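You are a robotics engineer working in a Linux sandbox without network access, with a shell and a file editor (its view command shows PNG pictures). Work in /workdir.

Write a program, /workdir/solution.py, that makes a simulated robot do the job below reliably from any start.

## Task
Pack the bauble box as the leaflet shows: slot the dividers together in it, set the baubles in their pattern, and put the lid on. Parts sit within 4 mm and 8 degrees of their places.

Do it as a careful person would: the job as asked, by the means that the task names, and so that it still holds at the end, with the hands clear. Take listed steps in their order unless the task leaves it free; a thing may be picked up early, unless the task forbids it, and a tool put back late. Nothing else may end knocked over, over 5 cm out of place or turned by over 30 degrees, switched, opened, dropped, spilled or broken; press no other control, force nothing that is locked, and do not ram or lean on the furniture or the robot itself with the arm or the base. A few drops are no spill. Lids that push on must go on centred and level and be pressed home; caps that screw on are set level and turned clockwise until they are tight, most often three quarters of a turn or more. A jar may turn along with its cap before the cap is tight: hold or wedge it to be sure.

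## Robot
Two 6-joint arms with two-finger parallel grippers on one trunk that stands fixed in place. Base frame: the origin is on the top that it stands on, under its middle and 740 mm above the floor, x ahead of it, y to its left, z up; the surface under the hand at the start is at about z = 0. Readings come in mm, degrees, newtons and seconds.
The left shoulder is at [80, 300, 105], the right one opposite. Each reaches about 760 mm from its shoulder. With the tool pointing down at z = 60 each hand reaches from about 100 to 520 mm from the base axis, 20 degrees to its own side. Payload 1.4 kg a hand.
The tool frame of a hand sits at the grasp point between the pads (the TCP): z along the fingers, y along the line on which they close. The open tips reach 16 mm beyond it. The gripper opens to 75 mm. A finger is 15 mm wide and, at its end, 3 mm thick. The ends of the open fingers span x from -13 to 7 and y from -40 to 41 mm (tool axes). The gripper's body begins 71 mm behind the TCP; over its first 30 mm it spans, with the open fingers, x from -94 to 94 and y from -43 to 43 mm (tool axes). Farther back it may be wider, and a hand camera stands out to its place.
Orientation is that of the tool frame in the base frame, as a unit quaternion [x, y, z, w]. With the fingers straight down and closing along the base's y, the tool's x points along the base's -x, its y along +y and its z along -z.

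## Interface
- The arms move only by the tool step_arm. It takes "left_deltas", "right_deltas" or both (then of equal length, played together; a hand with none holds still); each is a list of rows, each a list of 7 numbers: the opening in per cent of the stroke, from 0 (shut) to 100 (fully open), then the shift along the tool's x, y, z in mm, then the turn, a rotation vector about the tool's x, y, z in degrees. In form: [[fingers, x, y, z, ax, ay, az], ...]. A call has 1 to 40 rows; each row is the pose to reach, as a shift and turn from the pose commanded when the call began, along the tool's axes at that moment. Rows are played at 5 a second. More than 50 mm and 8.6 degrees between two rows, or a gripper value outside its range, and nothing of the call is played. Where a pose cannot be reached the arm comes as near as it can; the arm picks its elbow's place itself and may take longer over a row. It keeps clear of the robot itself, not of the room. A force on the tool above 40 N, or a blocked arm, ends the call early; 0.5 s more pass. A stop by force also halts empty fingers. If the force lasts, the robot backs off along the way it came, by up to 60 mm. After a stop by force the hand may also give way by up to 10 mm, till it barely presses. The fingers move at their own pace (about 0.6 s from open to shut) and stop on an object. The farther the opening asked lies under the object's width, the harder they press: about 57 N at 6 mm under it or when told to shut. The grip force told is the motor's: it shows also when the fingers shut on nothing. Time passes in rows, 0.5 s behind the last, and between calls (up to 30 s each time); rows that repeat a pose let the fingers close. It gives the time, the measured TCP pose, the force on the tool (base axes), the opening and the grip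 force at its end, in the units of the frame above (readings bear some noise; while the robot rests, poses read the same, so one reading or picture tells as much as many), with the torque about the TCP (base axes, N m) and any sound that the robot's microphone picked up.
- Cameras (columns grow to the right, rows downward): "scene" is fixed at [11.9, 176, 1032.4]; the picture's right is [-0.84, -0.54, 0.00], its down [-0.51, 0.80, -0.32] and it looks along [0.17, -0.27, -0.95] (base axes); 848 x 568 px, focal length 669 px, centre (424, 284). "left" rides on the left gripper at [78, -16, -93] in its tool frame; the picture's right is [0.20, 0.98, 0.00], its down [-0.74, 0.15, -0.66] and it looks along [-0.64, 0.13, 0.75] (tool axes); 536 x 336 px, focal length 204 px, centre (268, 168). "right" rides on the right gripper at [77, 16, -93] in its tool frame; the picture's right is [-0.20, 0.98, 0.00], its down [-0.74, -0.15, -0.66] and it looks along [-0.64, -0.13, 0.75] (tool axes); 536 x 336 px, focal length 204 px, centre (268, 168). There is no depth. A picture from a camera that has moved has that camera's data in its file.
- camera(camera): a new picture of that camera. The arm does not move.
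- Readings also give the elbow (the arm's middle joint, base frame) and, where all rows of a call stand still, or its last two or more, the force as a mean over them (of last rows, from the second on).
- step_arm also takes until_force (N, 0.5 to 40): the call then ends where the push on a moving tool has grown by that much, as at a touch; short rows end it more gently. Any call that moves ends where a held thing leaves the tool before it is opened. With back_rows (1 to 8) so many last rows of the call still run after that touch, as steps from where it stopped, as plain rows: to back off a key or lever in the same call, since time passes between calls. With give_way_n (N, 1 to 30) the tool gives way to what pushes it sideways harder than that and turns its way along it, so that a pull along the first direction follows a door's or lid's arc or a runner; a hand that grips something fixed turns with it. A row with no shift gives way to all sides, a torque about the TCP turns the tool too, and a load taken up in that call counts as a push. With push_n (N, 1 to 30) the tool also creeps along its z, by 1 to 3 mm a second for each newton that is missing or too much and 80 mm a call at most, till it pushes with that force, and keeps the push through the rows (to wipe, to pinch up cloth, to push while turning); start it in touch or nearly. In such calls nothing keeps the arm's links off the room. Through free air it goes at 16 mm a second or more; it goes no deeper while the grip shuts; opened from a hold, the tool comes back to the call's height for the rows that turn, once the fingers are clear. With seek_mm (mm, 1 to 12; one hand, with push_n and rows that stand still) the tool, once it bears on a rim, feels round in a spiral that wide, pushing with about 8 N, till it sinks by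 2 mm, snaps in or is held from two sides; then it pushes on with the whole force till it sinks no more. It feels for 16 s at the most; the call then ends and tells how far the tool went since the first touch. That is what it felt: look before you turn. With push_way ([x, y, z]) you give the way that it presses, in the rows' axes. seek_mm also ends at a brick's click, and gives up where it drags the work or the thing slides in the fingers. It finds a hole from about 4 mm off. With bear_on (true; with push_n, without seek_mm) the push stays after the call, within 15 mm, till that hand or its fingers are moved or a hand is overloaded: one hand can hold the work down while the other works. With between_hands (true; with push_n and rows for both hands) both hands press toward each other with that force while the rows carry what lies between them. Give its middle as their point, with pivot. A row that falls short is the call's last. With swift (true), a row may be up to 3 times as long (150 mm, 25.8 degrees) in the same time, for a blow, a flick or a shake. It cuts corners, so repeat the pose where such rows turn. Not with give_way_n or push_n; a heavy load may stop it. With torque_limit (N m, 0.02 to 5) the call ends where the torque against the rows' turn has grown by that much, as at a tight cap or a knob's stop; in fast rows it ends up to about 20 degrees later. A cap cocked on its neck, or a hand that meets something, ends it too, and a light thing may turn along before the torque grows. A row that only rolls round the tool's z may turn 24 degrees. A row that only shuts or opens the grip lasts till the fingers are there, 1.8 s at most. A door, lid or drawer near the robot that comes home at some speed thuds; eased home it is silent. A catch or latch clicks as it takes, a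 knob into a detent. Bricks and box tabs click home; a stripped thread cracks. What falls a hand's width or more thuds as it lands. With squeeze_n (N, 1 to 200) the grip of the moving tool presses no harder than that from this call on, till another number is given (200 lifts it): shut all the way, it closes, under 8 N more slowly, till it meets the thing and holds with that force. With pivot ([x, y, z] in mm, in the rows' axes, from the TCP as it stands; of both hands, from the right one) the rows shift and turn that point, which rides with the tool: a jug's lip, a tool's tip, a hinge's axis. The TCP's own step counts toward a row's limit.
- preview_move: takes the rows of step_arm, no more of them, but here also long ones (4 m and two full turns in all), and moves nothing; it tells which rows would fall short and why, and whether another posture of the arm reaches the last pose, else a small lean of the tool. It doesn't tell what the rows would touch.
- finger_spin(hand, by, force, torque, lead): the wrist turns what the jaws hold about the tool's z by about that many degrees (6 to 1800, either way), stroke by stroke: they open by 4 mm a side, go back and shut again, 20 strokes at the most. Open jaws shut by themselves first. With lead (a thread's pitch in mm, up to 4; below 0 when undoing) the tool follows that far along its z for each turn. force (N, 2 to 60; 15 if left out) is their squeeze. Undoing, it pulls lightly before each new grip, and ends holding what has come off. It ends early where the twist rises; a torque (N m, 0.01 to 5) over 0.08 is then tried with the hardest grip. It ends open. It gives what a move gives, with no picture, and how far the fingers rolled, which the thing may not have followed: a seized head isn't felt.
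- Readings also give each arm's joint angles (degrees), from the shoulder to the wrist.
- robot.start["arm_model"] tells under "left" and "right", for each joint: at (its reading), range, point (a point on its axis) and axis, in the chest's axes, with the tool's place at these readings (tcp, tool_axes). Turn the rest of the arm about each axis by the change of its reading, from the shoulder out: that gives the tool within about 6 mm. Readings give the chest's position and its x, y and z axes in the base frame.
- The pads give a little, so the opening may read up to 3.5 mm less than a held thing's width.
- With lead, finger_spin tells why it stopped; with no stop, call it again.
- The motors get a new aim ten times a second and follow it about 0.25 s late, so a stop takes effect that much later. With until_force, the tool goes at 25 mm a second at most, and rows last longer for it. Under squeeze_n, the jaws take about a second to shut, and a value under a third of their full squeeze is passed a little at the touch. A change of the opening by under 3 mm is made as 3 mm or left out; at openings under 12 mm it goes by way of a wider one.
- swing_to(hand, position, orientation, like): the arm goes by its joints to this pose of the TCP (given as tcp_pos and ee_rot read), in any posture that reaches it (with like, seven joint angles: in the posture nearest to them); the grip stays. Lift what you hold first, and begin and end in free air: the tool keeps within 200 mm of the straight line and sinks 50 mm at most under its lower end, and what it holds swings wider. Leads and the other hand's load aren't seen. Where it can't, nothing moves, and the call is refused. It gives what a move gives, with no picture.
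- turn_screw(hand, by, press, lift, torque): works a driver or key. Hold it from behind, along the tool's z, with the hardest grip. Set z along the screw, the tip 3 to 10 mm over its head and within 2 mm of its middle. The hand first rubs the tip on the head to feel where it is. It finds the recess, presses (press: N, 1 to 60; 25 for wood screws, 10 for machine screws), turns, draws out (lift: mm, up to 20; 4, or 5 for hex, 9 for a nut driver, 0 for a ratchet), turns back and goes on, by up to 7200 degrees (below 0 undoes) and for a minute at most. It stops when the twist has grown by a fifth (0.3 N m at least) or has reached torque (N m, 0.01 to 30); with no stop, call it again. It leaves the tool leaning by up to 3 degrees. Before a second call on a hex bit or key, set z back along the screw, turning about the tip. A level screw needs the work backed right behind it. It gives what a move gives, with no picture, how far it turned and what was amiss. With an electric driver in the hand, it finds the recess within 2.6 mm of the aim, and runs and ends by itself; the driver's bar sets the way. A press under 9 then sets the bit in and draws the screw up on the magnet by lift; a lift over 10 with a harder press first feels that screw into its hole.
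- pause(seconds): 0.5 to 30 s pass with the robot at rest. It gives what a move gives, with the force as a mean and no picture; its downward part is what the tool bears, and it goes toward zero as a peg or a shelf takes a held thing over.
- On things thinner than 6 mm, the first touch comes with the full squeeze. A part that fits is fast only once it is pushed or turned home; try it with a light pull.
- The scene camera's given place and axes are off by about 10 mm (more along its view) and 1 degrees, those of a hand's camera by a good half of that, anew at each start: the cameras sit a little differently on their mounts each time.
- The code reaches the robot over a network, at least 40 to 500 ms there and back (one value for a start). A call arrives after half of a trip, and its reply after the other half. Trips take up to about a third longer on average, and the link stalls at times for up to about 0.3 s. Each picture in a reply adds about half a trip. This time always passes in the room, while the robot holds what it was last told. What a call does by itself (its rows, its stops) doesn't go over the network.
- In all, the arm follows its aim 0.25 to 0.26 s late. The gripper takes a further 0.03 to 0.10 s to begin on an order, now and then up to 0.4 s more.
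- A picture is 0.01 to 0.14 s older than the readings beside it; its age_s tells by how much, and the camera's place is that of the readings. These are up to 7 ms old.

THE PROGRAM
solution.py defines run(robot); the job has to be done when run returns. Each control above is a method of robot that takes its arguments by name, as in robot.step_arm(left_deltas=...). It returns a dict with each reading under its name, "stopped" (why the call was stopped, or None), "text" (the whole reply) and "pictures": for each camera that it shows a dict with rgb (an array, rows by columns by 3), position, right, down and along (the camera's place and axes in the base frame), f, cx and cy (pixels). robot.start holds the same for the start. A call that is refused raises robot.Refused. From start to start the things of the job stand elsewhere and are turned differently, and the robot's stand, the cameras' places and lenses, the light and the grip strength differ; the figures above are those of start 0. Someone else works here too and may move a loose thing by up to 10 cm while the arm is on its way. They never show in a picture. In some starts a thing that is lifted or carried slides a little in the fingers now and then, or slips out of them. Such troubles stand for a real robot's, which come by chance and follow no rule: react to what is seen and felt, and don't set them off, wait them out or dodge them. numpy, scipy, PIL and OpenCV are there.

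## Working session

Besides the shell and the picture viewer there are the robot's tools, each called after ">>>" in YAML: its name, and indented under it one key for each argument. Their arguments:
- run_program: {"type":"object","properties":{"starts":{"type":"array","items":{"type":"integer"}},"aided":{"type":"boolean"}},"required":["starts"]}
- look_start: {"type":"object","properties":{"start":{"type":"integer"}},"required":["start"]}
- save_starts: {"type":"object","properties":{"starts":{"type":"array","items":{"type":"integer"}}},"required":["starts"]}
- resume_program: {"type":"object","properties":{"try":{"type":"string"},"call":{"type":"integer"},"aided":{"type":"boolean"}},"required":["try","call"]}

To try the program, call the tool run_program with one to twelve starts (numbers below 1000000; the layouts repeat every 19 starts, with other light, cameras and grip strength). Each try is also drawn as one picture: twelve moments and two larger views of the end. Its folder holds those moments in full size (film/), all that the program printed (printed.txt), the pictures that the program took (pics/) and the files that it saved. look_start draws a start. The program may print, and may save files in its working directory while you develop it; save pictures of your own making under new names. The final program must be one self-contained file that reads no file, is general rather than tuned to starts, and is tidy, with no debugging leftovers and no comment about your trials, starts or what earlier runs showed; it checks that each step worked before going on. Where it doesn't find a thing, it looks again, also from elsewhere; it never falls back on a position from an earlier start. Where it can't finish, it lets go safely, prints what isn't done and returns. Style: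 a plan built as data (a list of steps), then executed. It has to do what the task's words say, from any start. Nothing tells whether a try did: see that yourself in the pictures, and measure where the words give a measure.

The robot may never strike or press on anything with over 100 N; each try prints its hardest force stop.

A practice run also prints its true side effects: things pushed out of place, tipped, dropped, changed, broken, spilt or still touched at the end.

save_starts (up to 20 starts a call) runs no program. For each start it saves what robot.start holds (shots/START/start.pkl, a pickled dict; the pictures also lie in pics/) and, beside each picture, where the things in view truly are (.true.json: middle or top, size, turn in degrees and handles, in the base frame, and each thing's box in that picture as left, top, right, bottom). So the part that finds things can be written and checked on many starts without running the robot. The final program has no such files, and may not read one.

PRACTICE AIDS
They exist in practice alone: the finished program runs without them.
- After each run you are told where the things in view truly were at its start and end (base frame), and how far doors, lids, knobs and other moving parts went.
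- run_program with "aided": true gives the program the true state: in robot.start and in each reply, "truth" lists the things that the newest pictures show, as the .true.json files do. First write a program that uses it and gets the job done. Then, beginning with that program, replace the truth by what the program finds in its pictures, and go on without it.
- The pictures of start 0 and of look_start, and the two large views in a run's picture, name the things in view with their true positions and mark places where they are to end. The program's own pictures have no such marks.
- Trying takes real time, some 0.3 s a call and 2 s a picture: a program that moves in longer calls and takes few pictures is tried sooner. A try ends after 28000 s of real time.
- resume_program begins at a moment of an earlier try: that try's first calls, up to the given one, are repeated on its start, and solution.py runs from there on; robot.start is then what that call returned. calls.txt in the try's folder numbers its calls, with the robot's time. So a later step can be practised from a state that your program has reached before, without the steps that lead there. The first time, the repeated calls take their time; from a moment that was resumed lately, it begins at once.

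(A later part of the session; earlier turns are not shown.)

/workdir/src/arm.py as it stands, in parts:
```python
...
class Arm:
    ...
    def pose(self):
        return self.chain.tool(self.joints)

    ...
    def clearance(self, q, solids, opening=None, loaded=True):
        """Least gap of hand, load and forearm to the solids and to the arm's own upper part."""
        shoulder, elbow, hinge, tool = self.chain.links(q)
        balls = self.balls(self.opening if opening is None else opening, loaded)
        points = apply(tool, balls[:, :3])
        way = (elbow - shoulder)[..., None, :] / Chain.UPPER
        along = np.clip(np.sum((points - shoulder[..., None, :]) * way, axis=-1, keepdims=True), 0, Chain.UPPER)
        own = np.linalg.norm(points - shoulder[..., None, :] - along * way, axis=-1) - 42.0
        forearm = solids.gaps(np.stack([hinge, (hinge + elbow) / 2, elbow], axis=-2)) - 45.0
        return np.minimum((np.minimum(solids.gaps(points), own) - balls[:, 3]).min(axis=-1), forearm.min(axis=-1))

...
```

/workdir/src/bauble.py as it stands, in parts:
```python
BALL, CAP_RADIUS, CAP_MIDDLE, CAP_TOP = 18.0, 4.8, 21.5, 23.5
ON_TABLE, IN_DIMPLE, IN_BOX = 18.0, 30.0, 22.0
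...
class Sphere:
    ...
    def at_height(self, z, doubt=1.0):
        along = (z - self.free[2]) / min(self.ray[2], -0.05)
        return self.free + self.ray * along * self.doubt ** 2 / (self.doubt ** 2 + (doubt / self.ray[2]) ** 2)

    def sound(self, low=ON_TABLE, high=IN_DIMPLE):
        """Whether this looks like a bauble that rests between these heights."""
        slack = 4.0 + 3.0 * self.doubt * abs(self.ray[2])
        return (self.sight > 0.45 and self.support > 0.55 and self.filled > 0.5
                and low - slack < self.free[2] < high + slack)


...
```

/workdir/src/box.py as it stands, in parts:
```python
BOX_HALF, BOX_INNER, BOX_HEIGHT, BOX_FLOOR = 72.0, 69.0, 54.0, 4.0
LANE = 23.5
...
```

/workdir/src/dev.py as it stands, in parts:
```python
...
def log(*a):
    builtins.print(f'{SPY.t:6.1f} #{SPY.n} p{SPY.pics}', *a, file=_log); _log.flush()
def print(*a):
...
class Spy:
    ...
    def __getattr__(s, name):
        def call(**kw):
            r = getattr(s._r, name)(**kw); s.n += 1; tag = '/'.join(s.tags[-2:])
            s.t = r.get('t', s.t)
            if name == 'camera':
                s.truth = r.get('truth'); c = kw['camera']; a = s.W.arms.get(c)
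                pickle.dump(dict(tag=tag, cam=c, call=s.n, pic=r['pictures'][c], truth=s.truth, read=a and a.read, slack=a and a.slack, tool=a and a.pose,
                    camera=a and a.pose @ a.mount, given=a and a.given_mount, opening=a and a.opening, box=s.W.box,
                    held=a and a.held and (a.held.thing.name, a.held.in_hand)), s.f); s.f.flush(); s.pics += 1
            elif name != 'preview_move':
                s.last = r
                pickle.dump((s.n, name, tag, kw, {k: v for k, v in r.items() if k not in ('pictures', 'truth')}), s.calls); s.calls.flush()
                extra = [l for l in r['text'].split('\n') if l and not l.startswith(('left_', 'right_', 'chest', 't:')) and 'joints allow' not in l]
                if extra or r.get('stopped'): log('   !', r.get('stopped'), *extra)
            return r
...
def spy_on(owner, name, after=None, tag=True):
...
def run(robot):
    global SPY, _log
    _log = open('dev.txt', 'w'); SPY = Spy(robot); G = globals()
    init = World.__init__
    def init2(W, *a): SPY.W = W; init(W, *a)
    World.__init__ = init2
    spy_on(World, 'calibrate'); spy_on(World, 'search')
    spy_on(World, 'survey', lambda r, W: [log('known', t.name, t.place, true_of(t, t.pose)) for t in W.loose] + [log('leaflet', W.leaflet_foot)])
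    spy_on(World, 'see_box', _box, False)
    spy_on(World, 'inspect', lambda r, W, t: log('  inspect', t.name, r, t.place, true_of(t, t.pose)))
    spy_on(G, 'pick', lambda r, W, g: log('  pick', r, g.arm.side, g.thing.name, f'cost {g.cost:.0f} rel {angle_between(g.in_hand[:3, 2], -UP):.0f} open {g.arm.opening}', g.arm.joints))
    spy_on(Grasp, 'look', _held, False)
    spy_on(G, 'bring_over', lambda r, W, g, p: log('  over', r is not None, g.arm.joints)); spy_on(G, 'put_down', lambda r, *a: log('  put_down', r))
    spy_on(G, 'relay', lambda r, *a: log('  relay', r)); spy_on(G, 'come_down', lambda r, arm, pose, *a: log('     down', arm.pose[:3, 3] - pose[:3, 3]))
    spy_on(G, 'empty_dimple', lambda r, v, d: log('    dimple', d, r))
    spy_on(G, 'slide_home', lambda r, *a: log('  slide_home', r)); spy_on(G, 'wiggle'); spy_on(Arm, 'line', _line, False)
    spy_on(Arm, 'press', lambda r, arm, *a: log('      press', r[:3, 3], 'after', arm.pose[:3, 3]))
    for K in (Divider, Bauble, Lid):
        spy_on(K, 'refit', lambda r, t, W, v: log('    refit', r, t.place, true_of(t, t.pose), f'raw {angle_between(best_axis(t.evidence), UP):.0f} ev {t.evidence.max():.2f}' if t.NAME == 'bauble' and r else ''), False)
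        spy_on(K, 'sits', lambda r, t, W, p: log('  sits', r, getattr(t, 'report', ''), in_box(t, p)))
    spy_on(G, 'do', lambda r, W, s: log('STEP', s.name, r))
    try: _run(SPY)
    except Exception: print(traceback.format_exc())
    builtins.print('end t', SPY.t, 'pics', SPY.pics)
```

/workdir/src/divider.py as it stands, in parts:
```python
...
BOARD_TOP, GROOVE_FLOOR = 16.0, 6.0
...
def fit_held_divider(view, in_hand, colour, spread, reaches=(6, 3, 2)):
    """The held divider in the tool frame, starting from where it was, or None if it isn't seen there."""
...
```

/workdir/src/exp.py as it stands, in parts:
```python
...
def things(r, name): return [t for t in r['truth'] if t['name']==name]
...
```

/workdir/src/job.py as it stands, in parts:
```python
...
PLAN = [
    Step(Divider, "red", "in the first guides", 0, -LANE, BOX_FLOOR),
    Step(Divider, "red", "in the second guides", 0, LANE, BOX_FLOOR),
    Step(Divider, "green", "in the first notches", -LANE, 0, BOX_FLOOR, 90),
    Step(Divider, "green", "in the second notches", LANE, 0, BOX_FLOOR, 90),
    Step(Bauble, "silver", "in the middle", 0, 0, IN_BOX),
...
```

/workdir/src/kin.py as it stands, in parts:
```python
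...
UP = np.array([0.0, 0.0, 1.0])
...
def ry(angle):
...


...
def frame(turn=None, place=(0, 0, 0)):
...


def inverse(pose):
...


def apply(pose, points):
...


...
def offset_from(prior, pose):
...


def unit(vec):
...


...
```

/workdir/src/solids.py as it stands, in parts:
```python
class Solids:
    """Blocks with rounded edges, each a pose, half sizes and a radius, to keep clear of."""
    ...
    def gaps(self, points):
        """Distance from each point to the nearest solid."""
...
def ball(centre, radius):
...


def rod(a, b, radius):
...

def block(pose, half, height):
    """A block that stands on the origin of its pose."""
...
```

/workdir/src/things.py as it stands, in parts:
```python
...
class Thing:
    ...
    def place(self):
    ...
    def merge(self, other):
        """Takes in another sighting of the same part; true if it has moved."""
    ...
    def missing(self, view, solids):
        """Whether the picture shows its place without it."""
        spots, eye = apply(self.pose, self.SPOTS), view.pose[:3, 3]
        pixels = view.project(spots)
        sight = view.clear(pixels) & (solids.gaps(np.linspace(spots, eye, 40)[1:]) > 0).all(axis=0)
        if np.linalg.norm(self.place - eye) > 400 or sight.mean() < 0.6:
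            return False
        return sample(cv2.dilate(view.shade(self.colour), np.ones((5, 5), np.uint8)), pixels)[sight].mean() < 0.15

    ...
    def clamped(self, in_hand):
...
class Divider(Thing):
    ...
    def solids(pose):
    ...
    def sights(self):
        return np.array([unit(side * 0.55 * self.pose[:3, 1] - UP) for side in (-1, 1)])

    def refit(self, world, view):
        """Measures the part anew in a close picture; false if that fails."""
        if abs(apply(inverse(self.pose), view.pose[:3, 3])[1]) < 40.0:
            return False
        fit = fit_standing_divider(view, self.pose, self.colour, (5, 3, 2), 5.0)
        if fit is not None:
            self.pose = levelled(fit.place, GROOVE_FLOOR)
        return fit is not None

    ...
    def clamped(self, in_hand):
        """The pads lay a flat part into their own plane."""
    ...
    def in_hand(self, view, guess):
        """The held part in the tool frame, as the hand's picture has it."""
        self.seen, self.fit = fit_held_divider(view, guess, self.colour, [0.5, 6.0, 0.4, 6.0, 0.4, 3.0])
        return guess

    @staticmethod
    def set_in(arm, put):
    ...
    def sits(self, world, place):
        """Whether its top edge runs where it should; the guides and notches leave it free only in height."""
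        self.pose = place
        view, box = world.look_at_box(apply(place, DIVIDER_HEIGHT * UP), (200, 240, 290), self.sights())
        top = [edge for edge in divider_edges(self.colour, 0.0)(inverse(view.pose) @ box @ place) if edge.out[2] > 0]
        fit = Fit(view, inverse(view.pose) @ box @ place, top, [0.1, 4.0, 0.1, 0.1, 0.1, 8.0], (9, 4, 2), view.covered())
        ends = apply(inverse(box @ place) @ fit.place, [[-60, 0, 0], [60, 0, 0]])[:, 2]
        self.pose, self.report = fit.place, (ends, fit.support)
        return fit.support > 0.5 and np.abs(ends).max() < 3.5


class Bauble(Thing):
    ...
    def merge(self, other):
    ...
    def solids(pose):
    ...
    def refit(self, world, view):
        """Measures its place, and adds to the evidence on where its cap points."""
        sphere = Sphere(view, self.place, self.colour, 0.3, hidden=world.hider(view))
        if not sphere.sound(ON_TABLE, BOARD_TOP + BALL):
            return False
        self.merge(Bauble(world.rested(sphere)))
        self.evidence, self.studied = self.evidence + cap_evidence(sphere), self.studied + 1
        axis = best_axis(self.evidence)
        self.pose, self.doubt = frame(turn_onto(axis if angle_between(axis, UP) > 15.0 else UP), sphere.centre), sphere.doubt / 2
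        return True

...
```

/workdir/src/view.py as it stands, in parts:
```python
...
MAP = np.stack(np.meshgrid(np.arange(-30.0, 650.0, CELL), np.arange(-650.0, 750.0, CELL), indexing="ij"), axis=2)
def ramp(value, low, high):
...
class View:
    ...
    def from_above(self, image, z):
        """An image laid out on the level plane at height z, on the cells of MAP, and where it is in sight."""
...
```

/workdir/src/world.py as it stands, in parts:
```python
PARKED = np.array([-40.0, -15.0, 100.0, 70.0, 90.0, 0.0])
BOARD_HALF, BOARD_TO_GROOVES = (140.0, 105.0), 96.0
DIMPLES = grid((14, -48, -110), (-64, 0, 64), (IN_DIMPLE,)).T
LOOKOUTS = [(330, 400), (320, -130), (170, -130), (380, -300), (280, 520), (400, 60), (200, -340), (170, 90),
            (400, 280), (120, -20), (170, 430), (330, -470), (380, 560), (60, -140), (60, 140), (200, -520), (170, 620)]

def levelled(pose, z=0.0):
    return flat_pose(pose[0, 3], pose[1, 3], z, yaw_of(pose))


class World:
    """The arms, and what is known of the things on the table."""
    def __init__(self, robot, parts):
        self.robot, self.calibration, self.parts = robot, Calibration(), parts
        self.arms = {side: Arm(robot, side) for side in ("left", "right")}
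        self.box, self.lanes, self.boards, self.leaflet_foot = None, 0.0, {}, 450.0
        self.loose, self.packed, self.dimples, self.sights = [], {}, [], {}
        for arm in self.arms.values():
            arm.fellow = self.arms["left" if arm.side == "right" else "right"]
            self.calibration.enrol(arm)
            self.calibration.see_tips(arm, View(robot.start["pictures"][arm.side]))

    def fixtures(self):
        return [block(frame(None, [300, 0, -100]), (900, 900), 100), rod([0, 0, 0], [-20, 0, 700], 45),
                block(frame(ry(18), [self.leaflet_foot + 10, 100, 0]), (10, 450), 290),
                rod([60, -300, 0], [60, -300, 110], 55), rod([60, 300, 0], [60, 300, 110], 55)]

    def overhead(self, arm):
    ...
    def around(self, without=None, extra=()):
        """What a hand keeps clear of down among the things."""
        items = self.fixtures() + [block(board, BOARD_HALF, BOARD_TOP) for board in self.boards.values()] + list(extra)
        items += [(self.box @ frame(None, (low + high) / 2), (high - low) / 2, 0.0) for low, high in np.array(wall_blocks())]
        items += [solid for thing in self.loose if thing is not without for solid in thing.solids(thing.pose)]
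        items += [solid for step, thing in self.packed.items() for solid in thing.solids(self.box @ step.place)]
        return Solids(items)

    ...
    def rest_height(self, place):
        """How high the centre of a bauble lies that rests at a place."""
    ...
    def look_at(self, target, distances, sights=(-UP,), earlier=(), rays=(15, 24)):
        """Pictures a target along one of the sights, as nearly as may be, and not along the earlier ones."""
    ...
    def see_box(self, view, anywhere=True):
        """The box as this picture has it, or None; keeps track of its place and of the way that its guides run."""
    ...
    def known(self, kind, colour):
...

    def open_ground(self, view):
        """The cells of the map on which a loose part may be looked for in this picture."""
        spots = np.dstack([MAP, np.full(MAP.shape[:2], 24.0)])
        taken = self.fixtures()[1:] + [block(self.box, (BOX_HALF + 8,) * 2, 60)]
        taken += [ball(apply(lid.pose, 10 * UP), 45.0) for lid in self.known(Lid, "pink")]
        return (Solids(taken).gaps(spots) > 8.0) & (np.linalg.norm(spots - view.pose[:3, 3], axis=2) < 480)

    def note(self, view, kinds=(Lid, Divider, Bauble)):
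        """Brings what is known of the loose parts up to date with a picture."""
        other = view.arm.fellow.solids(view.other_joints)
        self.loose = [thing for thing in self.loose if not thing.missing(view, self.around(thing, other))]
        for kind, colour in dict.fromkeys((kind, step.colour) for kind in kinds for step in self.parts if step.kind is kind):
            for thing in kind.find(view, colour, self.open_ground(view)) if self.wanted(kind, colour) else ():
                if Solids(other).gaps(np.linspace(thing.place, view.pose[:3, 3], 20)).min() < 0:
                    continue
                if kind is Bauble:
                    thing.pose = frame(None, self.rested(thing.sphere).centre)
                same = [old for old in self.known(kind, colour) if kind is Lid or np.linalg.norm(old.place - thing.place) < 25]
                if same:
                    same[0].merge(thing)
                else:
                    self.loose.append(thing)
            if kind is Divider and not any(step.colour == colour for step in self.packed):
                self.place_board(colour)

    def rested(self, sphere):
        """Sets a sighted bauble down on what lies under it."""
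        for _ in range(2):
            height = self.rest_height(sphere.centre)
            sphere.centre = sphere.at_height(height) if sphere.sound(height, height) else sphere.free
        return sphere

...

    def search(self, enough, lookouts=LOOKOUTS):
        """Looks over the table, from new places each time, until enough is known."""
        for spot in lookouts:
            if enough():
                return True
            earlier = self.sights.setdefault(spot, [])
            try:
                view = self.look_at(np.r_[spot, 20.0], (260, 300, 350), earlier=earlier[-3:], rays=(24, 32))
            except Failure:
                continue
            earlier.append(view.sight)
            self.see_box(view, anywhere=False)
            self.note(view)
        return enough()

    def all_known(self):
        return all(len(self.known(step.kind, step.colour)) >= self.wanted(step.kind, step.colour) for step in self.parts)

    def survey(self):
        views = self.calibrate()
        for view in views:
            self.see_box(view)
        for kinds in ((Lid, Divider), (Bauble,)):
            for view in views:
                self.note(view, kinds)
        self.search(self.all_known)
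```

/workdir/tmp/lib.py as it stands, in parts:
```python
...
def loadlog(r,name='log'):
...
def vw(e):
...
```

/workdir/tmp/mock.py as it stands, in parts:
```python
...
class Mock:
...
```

View /workdir/tmp/s.png

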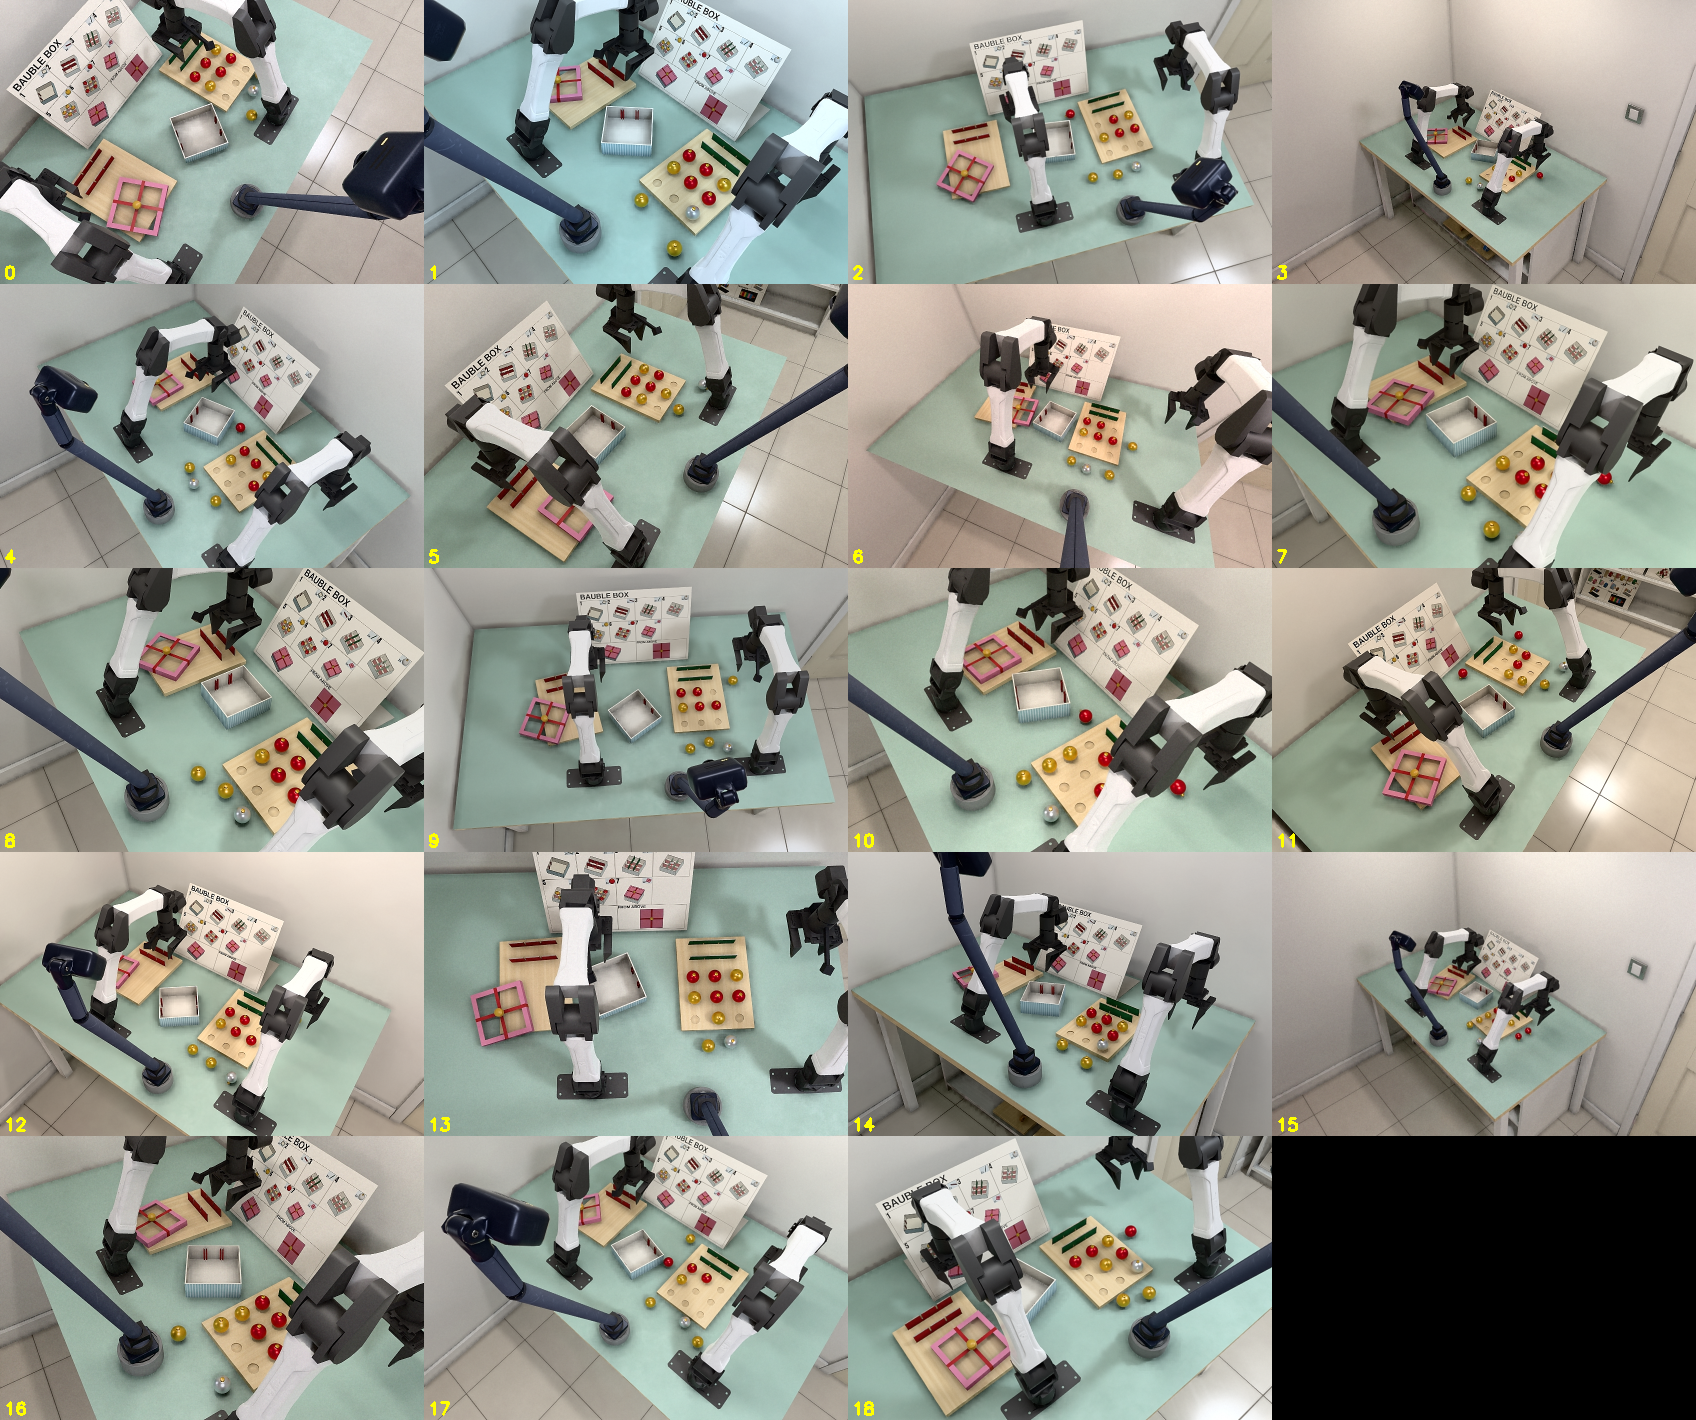

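```bash
cd /workdir
python3 - <<'E'
p='/workdir/src/world.py'; s=open(p).read()
a=s.index('LOOKOUTS = '); b=s.index('\n\ndef levelled')
s=s[:a]+s[b:]
s=s.replace('''def levelled(pose''','''def bump(place, width):
    """A weight for each cell of the map that falls off around a place."""
    return np.exp(-0.5 * np.sum(((MAP - np.asarray(place)[:2]) / width) ** 2, axis=2))


def levelled(pose''')
s=s.replace('''        self.box, self.lanes, self.boards, self.leaflet_foot = None, 0.0, {}, 450.0
        self.loose, self.packed, self.dimples, self.sights = [], {}, [], {}
''','''        self.box, self.lanes, self.boards, self.leaflet_foot, self.left_edge = None, 0.0, {}, 450.0, 580.0
        self.loose, self.packed, self.dimples = [], {}, []
        self.unseen, self.lookouts = bump((300, 50), (170, 380)), []
''')
s=s.replace('''        return [block(frame(None, [300, 0, -100]), (900, 900), 100), rod([0, 0, 0], [-20, 0, 700], 45),
                block(frame(ry(18), [self.leaflet_foot + 10, 100, 0]), (10, 450), 290),
                rod([60, -300, 0], [60, -300, 110], 55), rod([60, 300, 0], [60, 300, 110], 55)]
''','''        """The table, the leaflet's slope, the walls behind and beside the table, and the robot's own feet."""
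        return [block(frame(None, [300, 0, -100]), (900, 900), 100),
                block(frame(ry(18), [self.leaflet_foot + 10, 100, 0]), (10, 900), 290),
                block(frame(None, [self.leaflet_foot + 290, 0, 0]), (100, 900), 900),
                block(frame(None, [300, self.left_edge + 85, 0]), (900, 100), 900),
                *ROBOT_FEET]
''')
s=s.replace("BOARD_HALF, BOARD_TO","ROBOT_FEET = [rod([0, 0, 0], [-20, 0, 700], 45)] + [rod([60, y, 0], [60, y, 110], 48) for y in (-300, 300)]\nBOARD_HALF, BOARD_TO",1)
a=s.index('    def open_ground'); b=s.index('    def note(')
s=s[:a]+'''    def open_ground(self, view):
        """The cells of the map on which a loose part may be looked for in this picture."""
        spots = np.dstack([MAP, np.full(MAP.shape[:2], 24.0)])
        taken = ROBOT_FEET + [block(self.box, (BOX_HALF + 8,) * 2, 60)]
        taken += [ball(apply(lid.pose, 10 * UP), 45.0) for lid in self.known(Lid, "pink")]
        if len(self.boards) == 2:
            middle = np.mean([board[1, 3] for board in self.boards.values()])
            taken.append(block(frame(None, [self.leaflet_foot + 200, middle, 0]), (200, 270), 60))
        return (Solids(taken).gaps(spots) > 6.0) & (np.linalg.norm(spots - view.pose[:3, 3], axis=2) < 480)

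    def see_table(self, view):
        """Keeps track of how far the table is known to reach, and of where it has been looked over."""
        table, sight = view.from_above(np.float32(view.table), 0.0)
        rows = np.nonzero((cv2.erode(table, np.ones((3, 3), np.uint8)) > 0.9).sum(axis=0) > 15)[0]
        self.left_edge = max([self.left_edge, *MAP[0, rows, 1]])
        distance = np.linalg.norm(np.dstack([MAP, 0 * table]) - view.pose[:3, 3], axis=2)
        self.unseen *= 1.0 - 0.85 * cv2.erode(sight, np.ones((17, 17), np.uint8)) * ramp(-distance, -520, -380)

'''+s[b:]
s=s.replace('''        other = view.arm.fellow.solids(view.other_joints)
''','''        self.see_table(view)
        other = view.arm.fellow.solids(view.other_joints)
''')
s=s.replace('''            sphere.centre = sphere.at_height(height) if sphere.sound(height, height) else sphere.free
''','''            known = self.dimples and abs(sphere.free[2] - height) < 3.0 + 2.5 * sphere.doubt
            sphere.centre = sphere.at_height(height) if known else sphere.free
''')
a=s.index('    def search(self'); b=s.index('    def all_known')
s=s[:a]+'''    def search(self, enough, looks=12):
        """Looks over the table, each time where least is known of it, until enough is found."""
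        for _ in range(looks):
            if enough():
                break
            ground = (MAP[..., 0] < self.leaflet_foot + 20) & (MAP[..., 1] < self.left_edge + 60)
            weight = cv2.GaussianBlur(np.float32(self.unseen * ground), (0, 0), 20.0)
            spot = np.r_[MAP[np.unravel_index(np.argmax(weight), weight.shape)], 20.0]
            earlier = [sight for old, sight in self.lookouts if np.linalg.norm(old - spot) < 130]
            self.unseen *= 1.0 - 0.5 * bump(spot, 70.0)
            view = self.look_at(spot, (270, 310, 360), [unit([0.4, 0.0, -1.0])], earlier[-3:], (20, 28))
            self.lookouts.append((spot, view.sight))
            self.see_box(view, anywhere=False)
            self.note(view)
        return enough()

'''+s[b:]
s=s.replace('''        for kinds in ((Lid, Divider), (Bauble,)):
            for view in views:
                self.note(view, kinds)
''','''        self.unseen = bump(self.box[:3, 3] - [20, 0, 0], (170, 330))
        for view in views:
            self.note(view)
        self.unseen = np.sqrt(self.unseen * bump(self.box[:3, 3] - [20, 0, 0], (170, 330)))
''')
s=s.replace("def note(self, view, kinds=(Lid, Divider, Bauble)):","def note(self, view):").replace("for kind in kinds for step","for kind in (Lid, Divider, Bauble) for step")
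open(p,'w').write(s)
p='/workdir/src/arm.py'; s=open(p).read()
s=s.replace("axis=-2)) - 45.0","axis=-2)) - [70.0, 45.0, 45.0]")
open(p,'w').write(s)
p='/workdir/src/things.py'; s=open(p).read()
s=s.replace('''    def refit(self, world, view):
        """Measures the part anew in a close picture; false if that fails."""
        if abs(apply(inverse(self.pose), view.pose[:3, 3])[1]) < 40.0:
            return False
''','''    def edge_on(self, view):
        return abs(unit(apply(inverse(self.pose), view.pose[:3, 3]))[1]) < 0.3

    def missing(self, view, solids):
        return not self.edge_on(view) and super().missing(view, solids)

    def refit(self, world, view):
        """Measures the part anew in a close picture; false if that fails."""
        if self.edge_on(view):
            return False
''')
s=s.replace("unit(side * 0.55 * self","unit(side * 0.75 * self")
s=s.replace('''[[-60, 0, 0], [60, 0, 0]])[:, 2]''','''np.outer([-1, 1], [60 if self.colour == "red" else LANE, 0, 0]))[:, 2]''')
s=s.replace('''        self.seen, self.fit = fit_held_divider(view, guess, self.colour, [0.5, 6.0, 0.4, 6.0, 0.4, 3.0])
        return guess
''','''        self.seen, self.fit = fit_held_divider(view, guess, self.colour, [0.5, 6.0, 0.4, 6.0, 0.4, 3.0])
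        slid = self.seen is not None and (np.abs(offset_from(guess, self.seen)[[1, 3, 5]]) > [3.0, 2.5, 4.5]).any()
        return self.clamped(self.seen) if slid and (view.tool @ guess)[2, 3] > BOARD_TOP else guess
''')
s=s.replace('''        if not sphere.sound(ON_TABLE, BOARD_TOP + BALL):
            return False
        self.merge(Bauble(world.rested(sphere)))
''','''        self.sound = sphere.sound(ON_TABLE, BOARD_TOP + BALL), round(sphere.sight, 2), round(sphere.support, 2), round(float(sphere.filled), 2)
        if sphere.sound(ON_TABLE, BOARD_TOP + BALL):
            self.merge(Bauble(world.rested(sphere)))
        elif world.rest_height(self.place) == IN_BOX and not self.missing(view, world.around(self)):
            sphere.centre = self.place
        else:
            return False
''')
s=s.replace("(solids.gaps(np.linspace(spots, eye, 40)[1:]) > 0)","(solids.gaps(np.linspace(spots, eye, 60)[1:]) > 0)")
open(p,'w').write(s)
p='/workdir/src/world.py'; s=open(p).read()
s=s.replace("for step, thing in self.packed.items() for solid in thing.solids(self.box @ step.place)]","for step, thing in self.packed.items() if thing is not without\n                  for solid in thing.solids(self.box @ step.place)]")
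open(p,'w').write(s)
p='/workdir/src/dev.py'; s=open(p).read()
s=s.replace("('left_', 'right_', 'chest', 't:')","('left_', 'right_', 'chest', 't:', 'stops so far')")
s=s.replace("ev {t.evidence.max():.2f}' if t.NAME == 'bauble' and r else '')","ev {t.evidence.max():.2f} {t.sound}' if t.NAME == 'bauble' else '')")
s=s.replace("log('leaflet', W.leaflet_foot)","log('leaflet', W.leaflet_foot, 'left edge', W.left_edge)")
s=s.replace("    spy_on(G, 'do',","    def stop(r, W, s):\n        if SPY.pics > 170: raise SystemError('too long')\n    _note = World.note\n    def note(W, v): stop(0, 0, 0); _note(W, v)\n    World.note = note\n    spy_on(G, 'do',")
open(p,'w').write(s)
E
cat > tmp/replay.py <<'E'
"""World.note on logged views"""
from mock import *
def world_of(run,st):
    L=loadlog(run); W=World(Mock(st),PLAN); return L,W
def view_of(W,e):
    v=vw(e); v.arm=W.arms[e['cam']]; v.other_joints=PARKED; return v
if __name__=='__main__':
    L,W=world_of(int(sys.argv[1]),int(sys.argv[2])); W.box=L[12]['box']
    for k in eval(sys.argv[3]):
        v=view_of(W,L[k]); W.note(v)
        print(k,W.left_edge,list(W.boards),' '.join(f"{t.colour[0]}{t.NAME[0]}({t.place[0]:.0f},{t.place[1]:.0f},{t.place[2]:.0f})" for t in W.loose))
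E
python3 tmp/replay.py 11 8 "range(3,24)"; python3 tmp/replay.py 911 0 "range(3,24)"
```

```text
3 583.0 [] 
4 583.0 [] gb(190,-87,-7) gb(318,-50,22) gb(154,-10,-5) rb(387,-114,23) rb(325,-121,12) rb(383,-47,25) rb(341,-218,-31)
5 583.0 [] gb(190,-87,-7) gb(318,-50,22) gb(154,-10,-5) rb(383,-47,25) rb(341,-218,-31) rd(448,355,6) gb(294,-58,32) gb(360,-194,26) rb(357,-59,30) rb(358,-127,28)
6 748.0 [] gb(190,-87,-7) gb(297,-57,32) gb(154,-10,-5) rb(383,-47,25) rb(341,-218,-31) rd(448,355,6) gb(294,-58,32) gb(360,-194,26) rb(359,-57,33) rb(358,-127,28) pl(271,399,16) gb(168,-84,14)
7 748.0 [] gb(190,-87,-7) gb(297,-57,32) gb(154,-10,-5) rb(383,-47,25) rb(341,-218,-31) rd(455,358,6) gb(294,-58,32) gb(360,-194,26) rb(359,-57,33) rb(358,-127,28) pl(264,404,14) gb(168,-84,14)
8 748.0 [] gb(190,-87,-7) gb(297,-57,32) gb(154,-10,-5) rb(383,-47,25) rb(341,-218,-31) rd(455,358,6) gb(294,-58,32) gb(360,-194,26) rb(359,-57,33) rb(358,-127,28) pl(269,396,17) gb(168,-84,14)
9 748.0 [] gb(190,-87,-7) gb(291,-56,27) gb(154,-10,-5) rb(341,-218,-31) rd(455,358,6) gb(294,-58,32) gb(354,-186,24) rb(354,-56,26) rb(353,-121,27) pl(269,396,17) gb(163,-81,15) sb(152,-157,-3) rb(290,-186,25) rb(291,-121,27)
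10 748.0 [] gb(190,-87,-7) gb(293,-57,27) gb(154,-10,-5) rb(341,-218,-31) rd(455,358,6) gb(294,-58,32) gb(354,-186,24) rb(358,-56,24) rb(358,-122,24) pl(269,396,17) gb(166,-82,12) sb(152,-157,-3) rb(290,-186,25) rb(291,-121,27) gd(413,-122,6)
11 748.0 [] gb(190,-87,-7) gb(293,-57,27) gb(154,-10,-5) rb(341,-218,-31) rd(455,358,6) gb(294,-58,32) gb(354,-183,29) rb(358,-56,24) rb(358,-122,24) pl(269,396,17) gb(166,-82,12) sb(152,-157,-3) rb(291,-183,28) rb(291,-121,27) gd(413,-122,6) sb(165,-152,20)
12 748.0 ['red'] gb(190,-87,-7) gb(293,-57,27) gb(154,-10,-5) rb(341,-218,-31) rd(456,362,6) gb(294,-58,32) gb(354,-183,29) rb(358,-56,24) rb(358,-122,24) pl(268,397,17) gb(166,-82,12) sb(152,-157,-3) rb(291,-183,28) rb(291,-121,27) gd(413,-122,6) sb(165,-152,20) rd(408,365,6) sb(528,263,10)
13 748.0 ['red'] gb(190,-87,-7) gb(293,-57,27) gb(154,-10,-5) rb(341,-218,-31) rd(456,362,6) gb(294,-58,32) gb(354,-183,29) rb(358,-56,24) rb(358,-122,24) pl(268,397,17) gb(166,-82,12) sb(152,-157,-3) rb(291,-121,27) gd(413,-122,6) sb(165,-152,20) rd(408,365,6) sb(528,263,10) gb(114,-14,2)
14 748.0 ['red'] gb(190,-87,-7) gb(293,-57,27) gb(154,-10,-5) rb(341,-218,-31) rd(456,362,6) gb(294,-58,32) gb(354,-183,29) rb(358,-56,24) rb(358,-122,24) pl(268,397,17) gb(166,-82,12) sb(164,-144,12) rb(291,-121,27) gd(413,-122,6) sb(165,-152,20) rd(408,365,6) sb(528,263,10) gb(114,-14,2) gb(131,19,3)
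15 748.0 ['red'] gb(190,-87,-7) gb(293,-57,27) gb(154,-10,-5) rb(341,-218,-31) rd(456,362,6) gb(294,-58,32) gb(354,-183,29) rb(358,-56,24) rb(358,-122,24) pl(268,397,17) gb(166,-82,12) sb(165,-152,21) rb(291,-121,27) gd(413,-122,6) sb(165,-152,20) rd(408,365,6) sb(528,263,10) gb(114,-14,2) gb(131,19,3)
16 748.0 ['red'] gb(190,-87,-7) gb(293,-57,27) gb(154,-10,-5) rb(341,-218,-31) rd(456,362,6) gb(294,-58,32) gb(354,-183,29) rb(358,-56,24) rb(358,-122,24) pl(268,396,16) gb(166,-82,12) sb(165,-152,21) rb(291,-121,27) gd(413,-122,6) sb(165,-152,20) rd(408,365,6) sb(528,263,10) gb(114,-14,2) gb(131,19,3)
17 748.0 ['red'] gb(190,-87,-7) gb(293,-57,27) gb(135,-7,11) rb(341,-218,-31) rd(456,362,6) gb(294,-58,32) gb(354,-183,29) rb(358,-56,24) rb(358,-122,24) pl(268,396,16) gb(166,-82,15) sb(163,-151,20) rb(291,-121,27) gd(413,-122,6) sb(165,-152,20) rd(408,365,6) sb(528,263,10) gb(114,-14,2) gb(131,19,3) rb(294,-186,28)
18 748.0 ['red'] gb(190,-87,-7) gb(293,-57,27) gb(135,-7,11) rb(341,-218,-31) rd(456,362,6) gb(294,-58,32) gb(354,-183,29) rb(358,-56,24) rb(358,-122,24) pl(268,397,17) gb(166,-82,15) sb(163,-151,20) rb(291,-121,27) gd(413,-122,6) sb(165,-152,20) rd(408,365,6) sb(528,263,10) gb(114,-14,2) gb(131,19,3) rb(294,-186,28)
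19 748.0 ['red'] gb(190,-87,-7) gb(293,-57,27) gb(135,-7,11) rb(341,-218,-31) rd(456,362,6) gb(294,-58,32) gb(354,-183,29) rb(358,-56,24) rb(358,-122,24) pl(268,397,17) gb(166,-82,15) sb(163,-151,20) rb(291,-121,27) gd(413,-122,6) sb(165,-152,20) rd(408,365,6) sb(528,263,10) gb(114,-14,2) gb(131,19,3) rb(294,-186,28)
20 748.0 ['red'] gb(190,-87,-7) gb(293,-57,27) gb(135,-7,11) rb(341,-218,-31) rd(456,365,6) gb(294,-58,32) gb(354,-183,29) rb(358,-56,24) rb(358,-122,24) pl(267,396,16) gb(166,-82,15) sb(163,-151,20) rb(291,-121,27) gd(413,-122,6) sb(165,-152,20) rd(408,365,6) sb(528,263,10) gb(114,-14,2) gb(131,19,3) rb(294,-186,28)
21 748.0 ['red'] gb(190,-87,-7) gb(293,-57,27) gb(135,-3,11) rb(341,-218,-31) rd(456,365,6) gb(294,-58,32) gb(354,-183,29) rb(358,-56,24) rb(358,-122,24) pl(267,396,16) gb(166,-82,15) sb(163,-151,20) rb(291,-121,27) gd(413,-122,6) sb(165,-152,20) rd(408,365,6) sb(528,263,10) gb(114,-14,2) gb(131,19,3) rb(294,-186,28) gb(310,-47,9)
22 748.0 ['red'] gb(190,-87,-7) gb(293,-57,27) gb(135,-3,11) rb(341,-218,-31) rd(456,365,6) gb(294,-58,32) gb(354,-183,29) rb(358,-56,24) rb(358,-122,24) pl(267,396,16) gb(166,-82,15) sb(163,-151,20) rb(291,-121,27) gd(413,-122,6) sb(165,-152,20) rd(408,365,6) sb(528,263,10) gb(114,-14,2) gb(131,19,3) rb(294,-186,28) gb(310,-47,9)
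23 748.0 ['red'] gb(190,-87,-7) gb(293,-57,27) gb(135,-3,11) rb(341,-218,-31) rd(456,365,6) gb(294,-58,32) gb(354,-183,29) rb(358,-56,24) rb(358,-122,24) pl(269,397,16) gb(166,-82,15) sb(163,-151,20) rb(291,-121,27) gd(413,-122,6) sb(165,-152,20) rd(408,365,6) sb(528,263,10) gb(114,-14,2) gb(131,19,3) rb(294,-186,28) gb(310,-47,9)
3 580.0 [] pl(270,193,17) gd(459,-328,6) gb(296,-262,28) gb(354,-398,25) rb(359,-267,25) rb(293,-329,26) rb(357,-332,25) rb(291,-395,26)
4 580.0 [] pl(270,193,17) gd(459,-328,6) gb(298,-261,29) gb(354,-398,25) rb(359,-267,25) rb(296,-326,29) rb(357,-332,25) rb(291,-395,26) sb(167,-328,17) gb(176,-396,16)
5 580.0 [] pl(270,193,17) gd(459,-328,6) gb(298,-261,29) gb(354,-398,25) rb(364,-270,31) rb(296,-326,29) rb(357,-332,25) rb(291,-395,26) sb(167,-328,17) gb(176,-396,16) gb(129,-261,21)
6 580.0 [] pl(270,193,17) gd(459,-328,6) gb(298,-261,29) gb(354,-398,25) rb(364,-270,31) rb(296,-326,29) rb(357,-332,25) rb(291,-395,26) sb(167,-328,17) gb(176,-396,16) gb(129,-261,21)
7 580.0 [] pl(270,193,17) gd(459,-328,6) gb(298,-261,29) gb(364,-396,26) rb(364,-270,31) rb(296,-326,29) rb(364,-330,28) rb(291,-395,26) sb(167,-328,17) gb(176,-396,16) gb(129,-261,21)
8 580.0 [] pl(270,193,17) gd(459,-328,6) gb(298,-261,29) gb(364,-396,26) rb(364,-270,31) rb(296,-326,29) rb(364,-330,28) rb(291,-395,26) sb(167,-328,17) gb(176,-396,16) gb(129,-261,21)
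9 580.0 [] pl(267,186,17) gd(459,-328,6) gb(298,-261,29) gb(364,-396,26) rb(364,-270,31) rb(296,-326,29) rb(364,-330,28) rb(291,-395,26) sb(167,-328,17) gb(176,-396,16) gb(129,-261,21)
10 580.0 [] pl(267,186,17) gd(459,-328,6) gb(298,-261,29) gb(361,-396,27) rb(363,-266,29) rb(296,-326,29) rb(362,-331,27) rb(298,-396,26) sb(167,-328,17) gb(176,-396,16) gb(129,-261,21)
11 580.0 [] pl(267,186,17) gd(459,-328,6) gb(298,-261,29) gb(361,-396,27) rb(363,-266,29) rb(296,-326,29) rb(362,-331,27) rb(298,-396,26) sb(167,-328,17) gb(176,-396,16) gb(129,-261,21) gb(312,-277,10)
12 580.0 [] pl(267,186,17) gd(467,-331,6) gb(298,-261,29) gb(359,-394,27) rb(362,-265,30) rb(298,-328,28) rb(361,-329,29) rb(297,-393,28) sb(167,-328,17) gb(176,-396,16) gb(129,-261,21) gb(116,-250,2)
13 580.0 [] pl(266,188,17) gd(467,-331,6) gb(298,-261,29) gb(359,-394,27) rb(362,-265,30) rb(298,-328,28) rb(361,-329,29) rb(297,-393,28) sb(167,-328,17) gb(176,-396,16) gb(129,-261,21) gb(116,-250,2)
14 580.0 [] pl(266,188,17) gd(467,-331,6) gb(298,-261,29) gb(359,-394,27) rb(362,-265,30) rb(298,-328,28) rb(361,-329,29) rb(299,-391,28) sb(170,-332,19) gb(182,-398,17) gb(129,-261,21) gb(116,-250,2)
15 589.0 [] pl(267,189,17) gd(467,-331,6) gb(298,-261,29) gb(359,-394,27) rb(362,-265,30) rb(298,-328,28) rb(361,-329,29) rb(299,-391,28) sb(170,-332,19) gb(182,-398,17) gb(129,-261,21) gb(116,-250,2)
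16 589.0 [] pl(267,187,18) gd(467,-331,6) gb(298,-261,29) gb(359,-394,27) rb(362,-265,30) rb(298,-328,28) rb(361,-329,29) rb(299,-391,28) sb(170,-332,19) gb(182,-398,17) gb(129,-261,21) gb(116,-250,2)
17 589.0 [] pl(267,187,18) gd(467,-331,6) gb(298,-261,29) gb(359,-394,27) rb(362,-265,30) rb(298,-328,28) rb(361,-329,29) rb(299,-391,28) sb(170,-332,19) gb(182,-398,17) gb(129,-261,21) gb(116,-250,2)
18 589.0 [] pl(267,187,18) gd(467,-331,6) gb(298,-261,29) gb(359,-394,27) rb(362,-265,30) rb(298,-328,28) rb(361,-329,29) rb(299,-391,28) sb(170,-332,19) gb(182,-398,17) gb(129,-261,21) gb(116,-250,2)
19 589.0 [] pl(267,187,18) gd(467,-331,6) gb(298,-261,29) gb(359,-392,30) rb(362,-265,30) rb(298,-325,30) rb(361,-329,29) rb(297,-390,30) sb(172,-332,21) gb(182,-398,17) gb(129,-261,21) gb(116,-250,2)
20 589.0 [] pl(267,187,18) gd(467,-331,6) gb(298,-261,29) gb(359,-392,30) rb(362,-265,30) rb(298,-325,30) rb(361,-329,29) rb(297,-390,30) sb(172,-332,21) gb(182,-398,17) gb(129,-261,21) gb(116,-250,2)
21 589.0 [] pl(267,187,18) gd(467,-331,6) gb(298,-261,29) gb(359,-392,30) rb(362,-265,30) rb(298,-325,30) rb(361,-329,29) rb(297,-390,30) sb(170,-328,22) gb(182,-398,17) gb(132,-251,16) gb(116,-250,2) sb(247,-15,29) rb(318,-338,12)
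22 589.0 [] pl(267,187,18) gd(467,-331,6) gb(298,-261,29) gb(359,-392,30) rb(362,-265,30) rb(298,-325,30) rb(361,-329,29) rb(297,-390,30) sb(170,-328,22) gb(182,-398,17) gb(132,-251,16) gb(116,-250,2) sb(247,-15,29)
23 589.0 [] pl(267,187,18) gd(467,-331,6) gb(298,-261,29) gb(359,-392,30) rb(362,-265,30) rb(298,-325,30) rb(361,-329,29) rb(297,-390,30) sb(170,-328,22) gb(182,-398,17) gb(132,-251,16) gb(116,-250,2) sb(247,-15,29)
```

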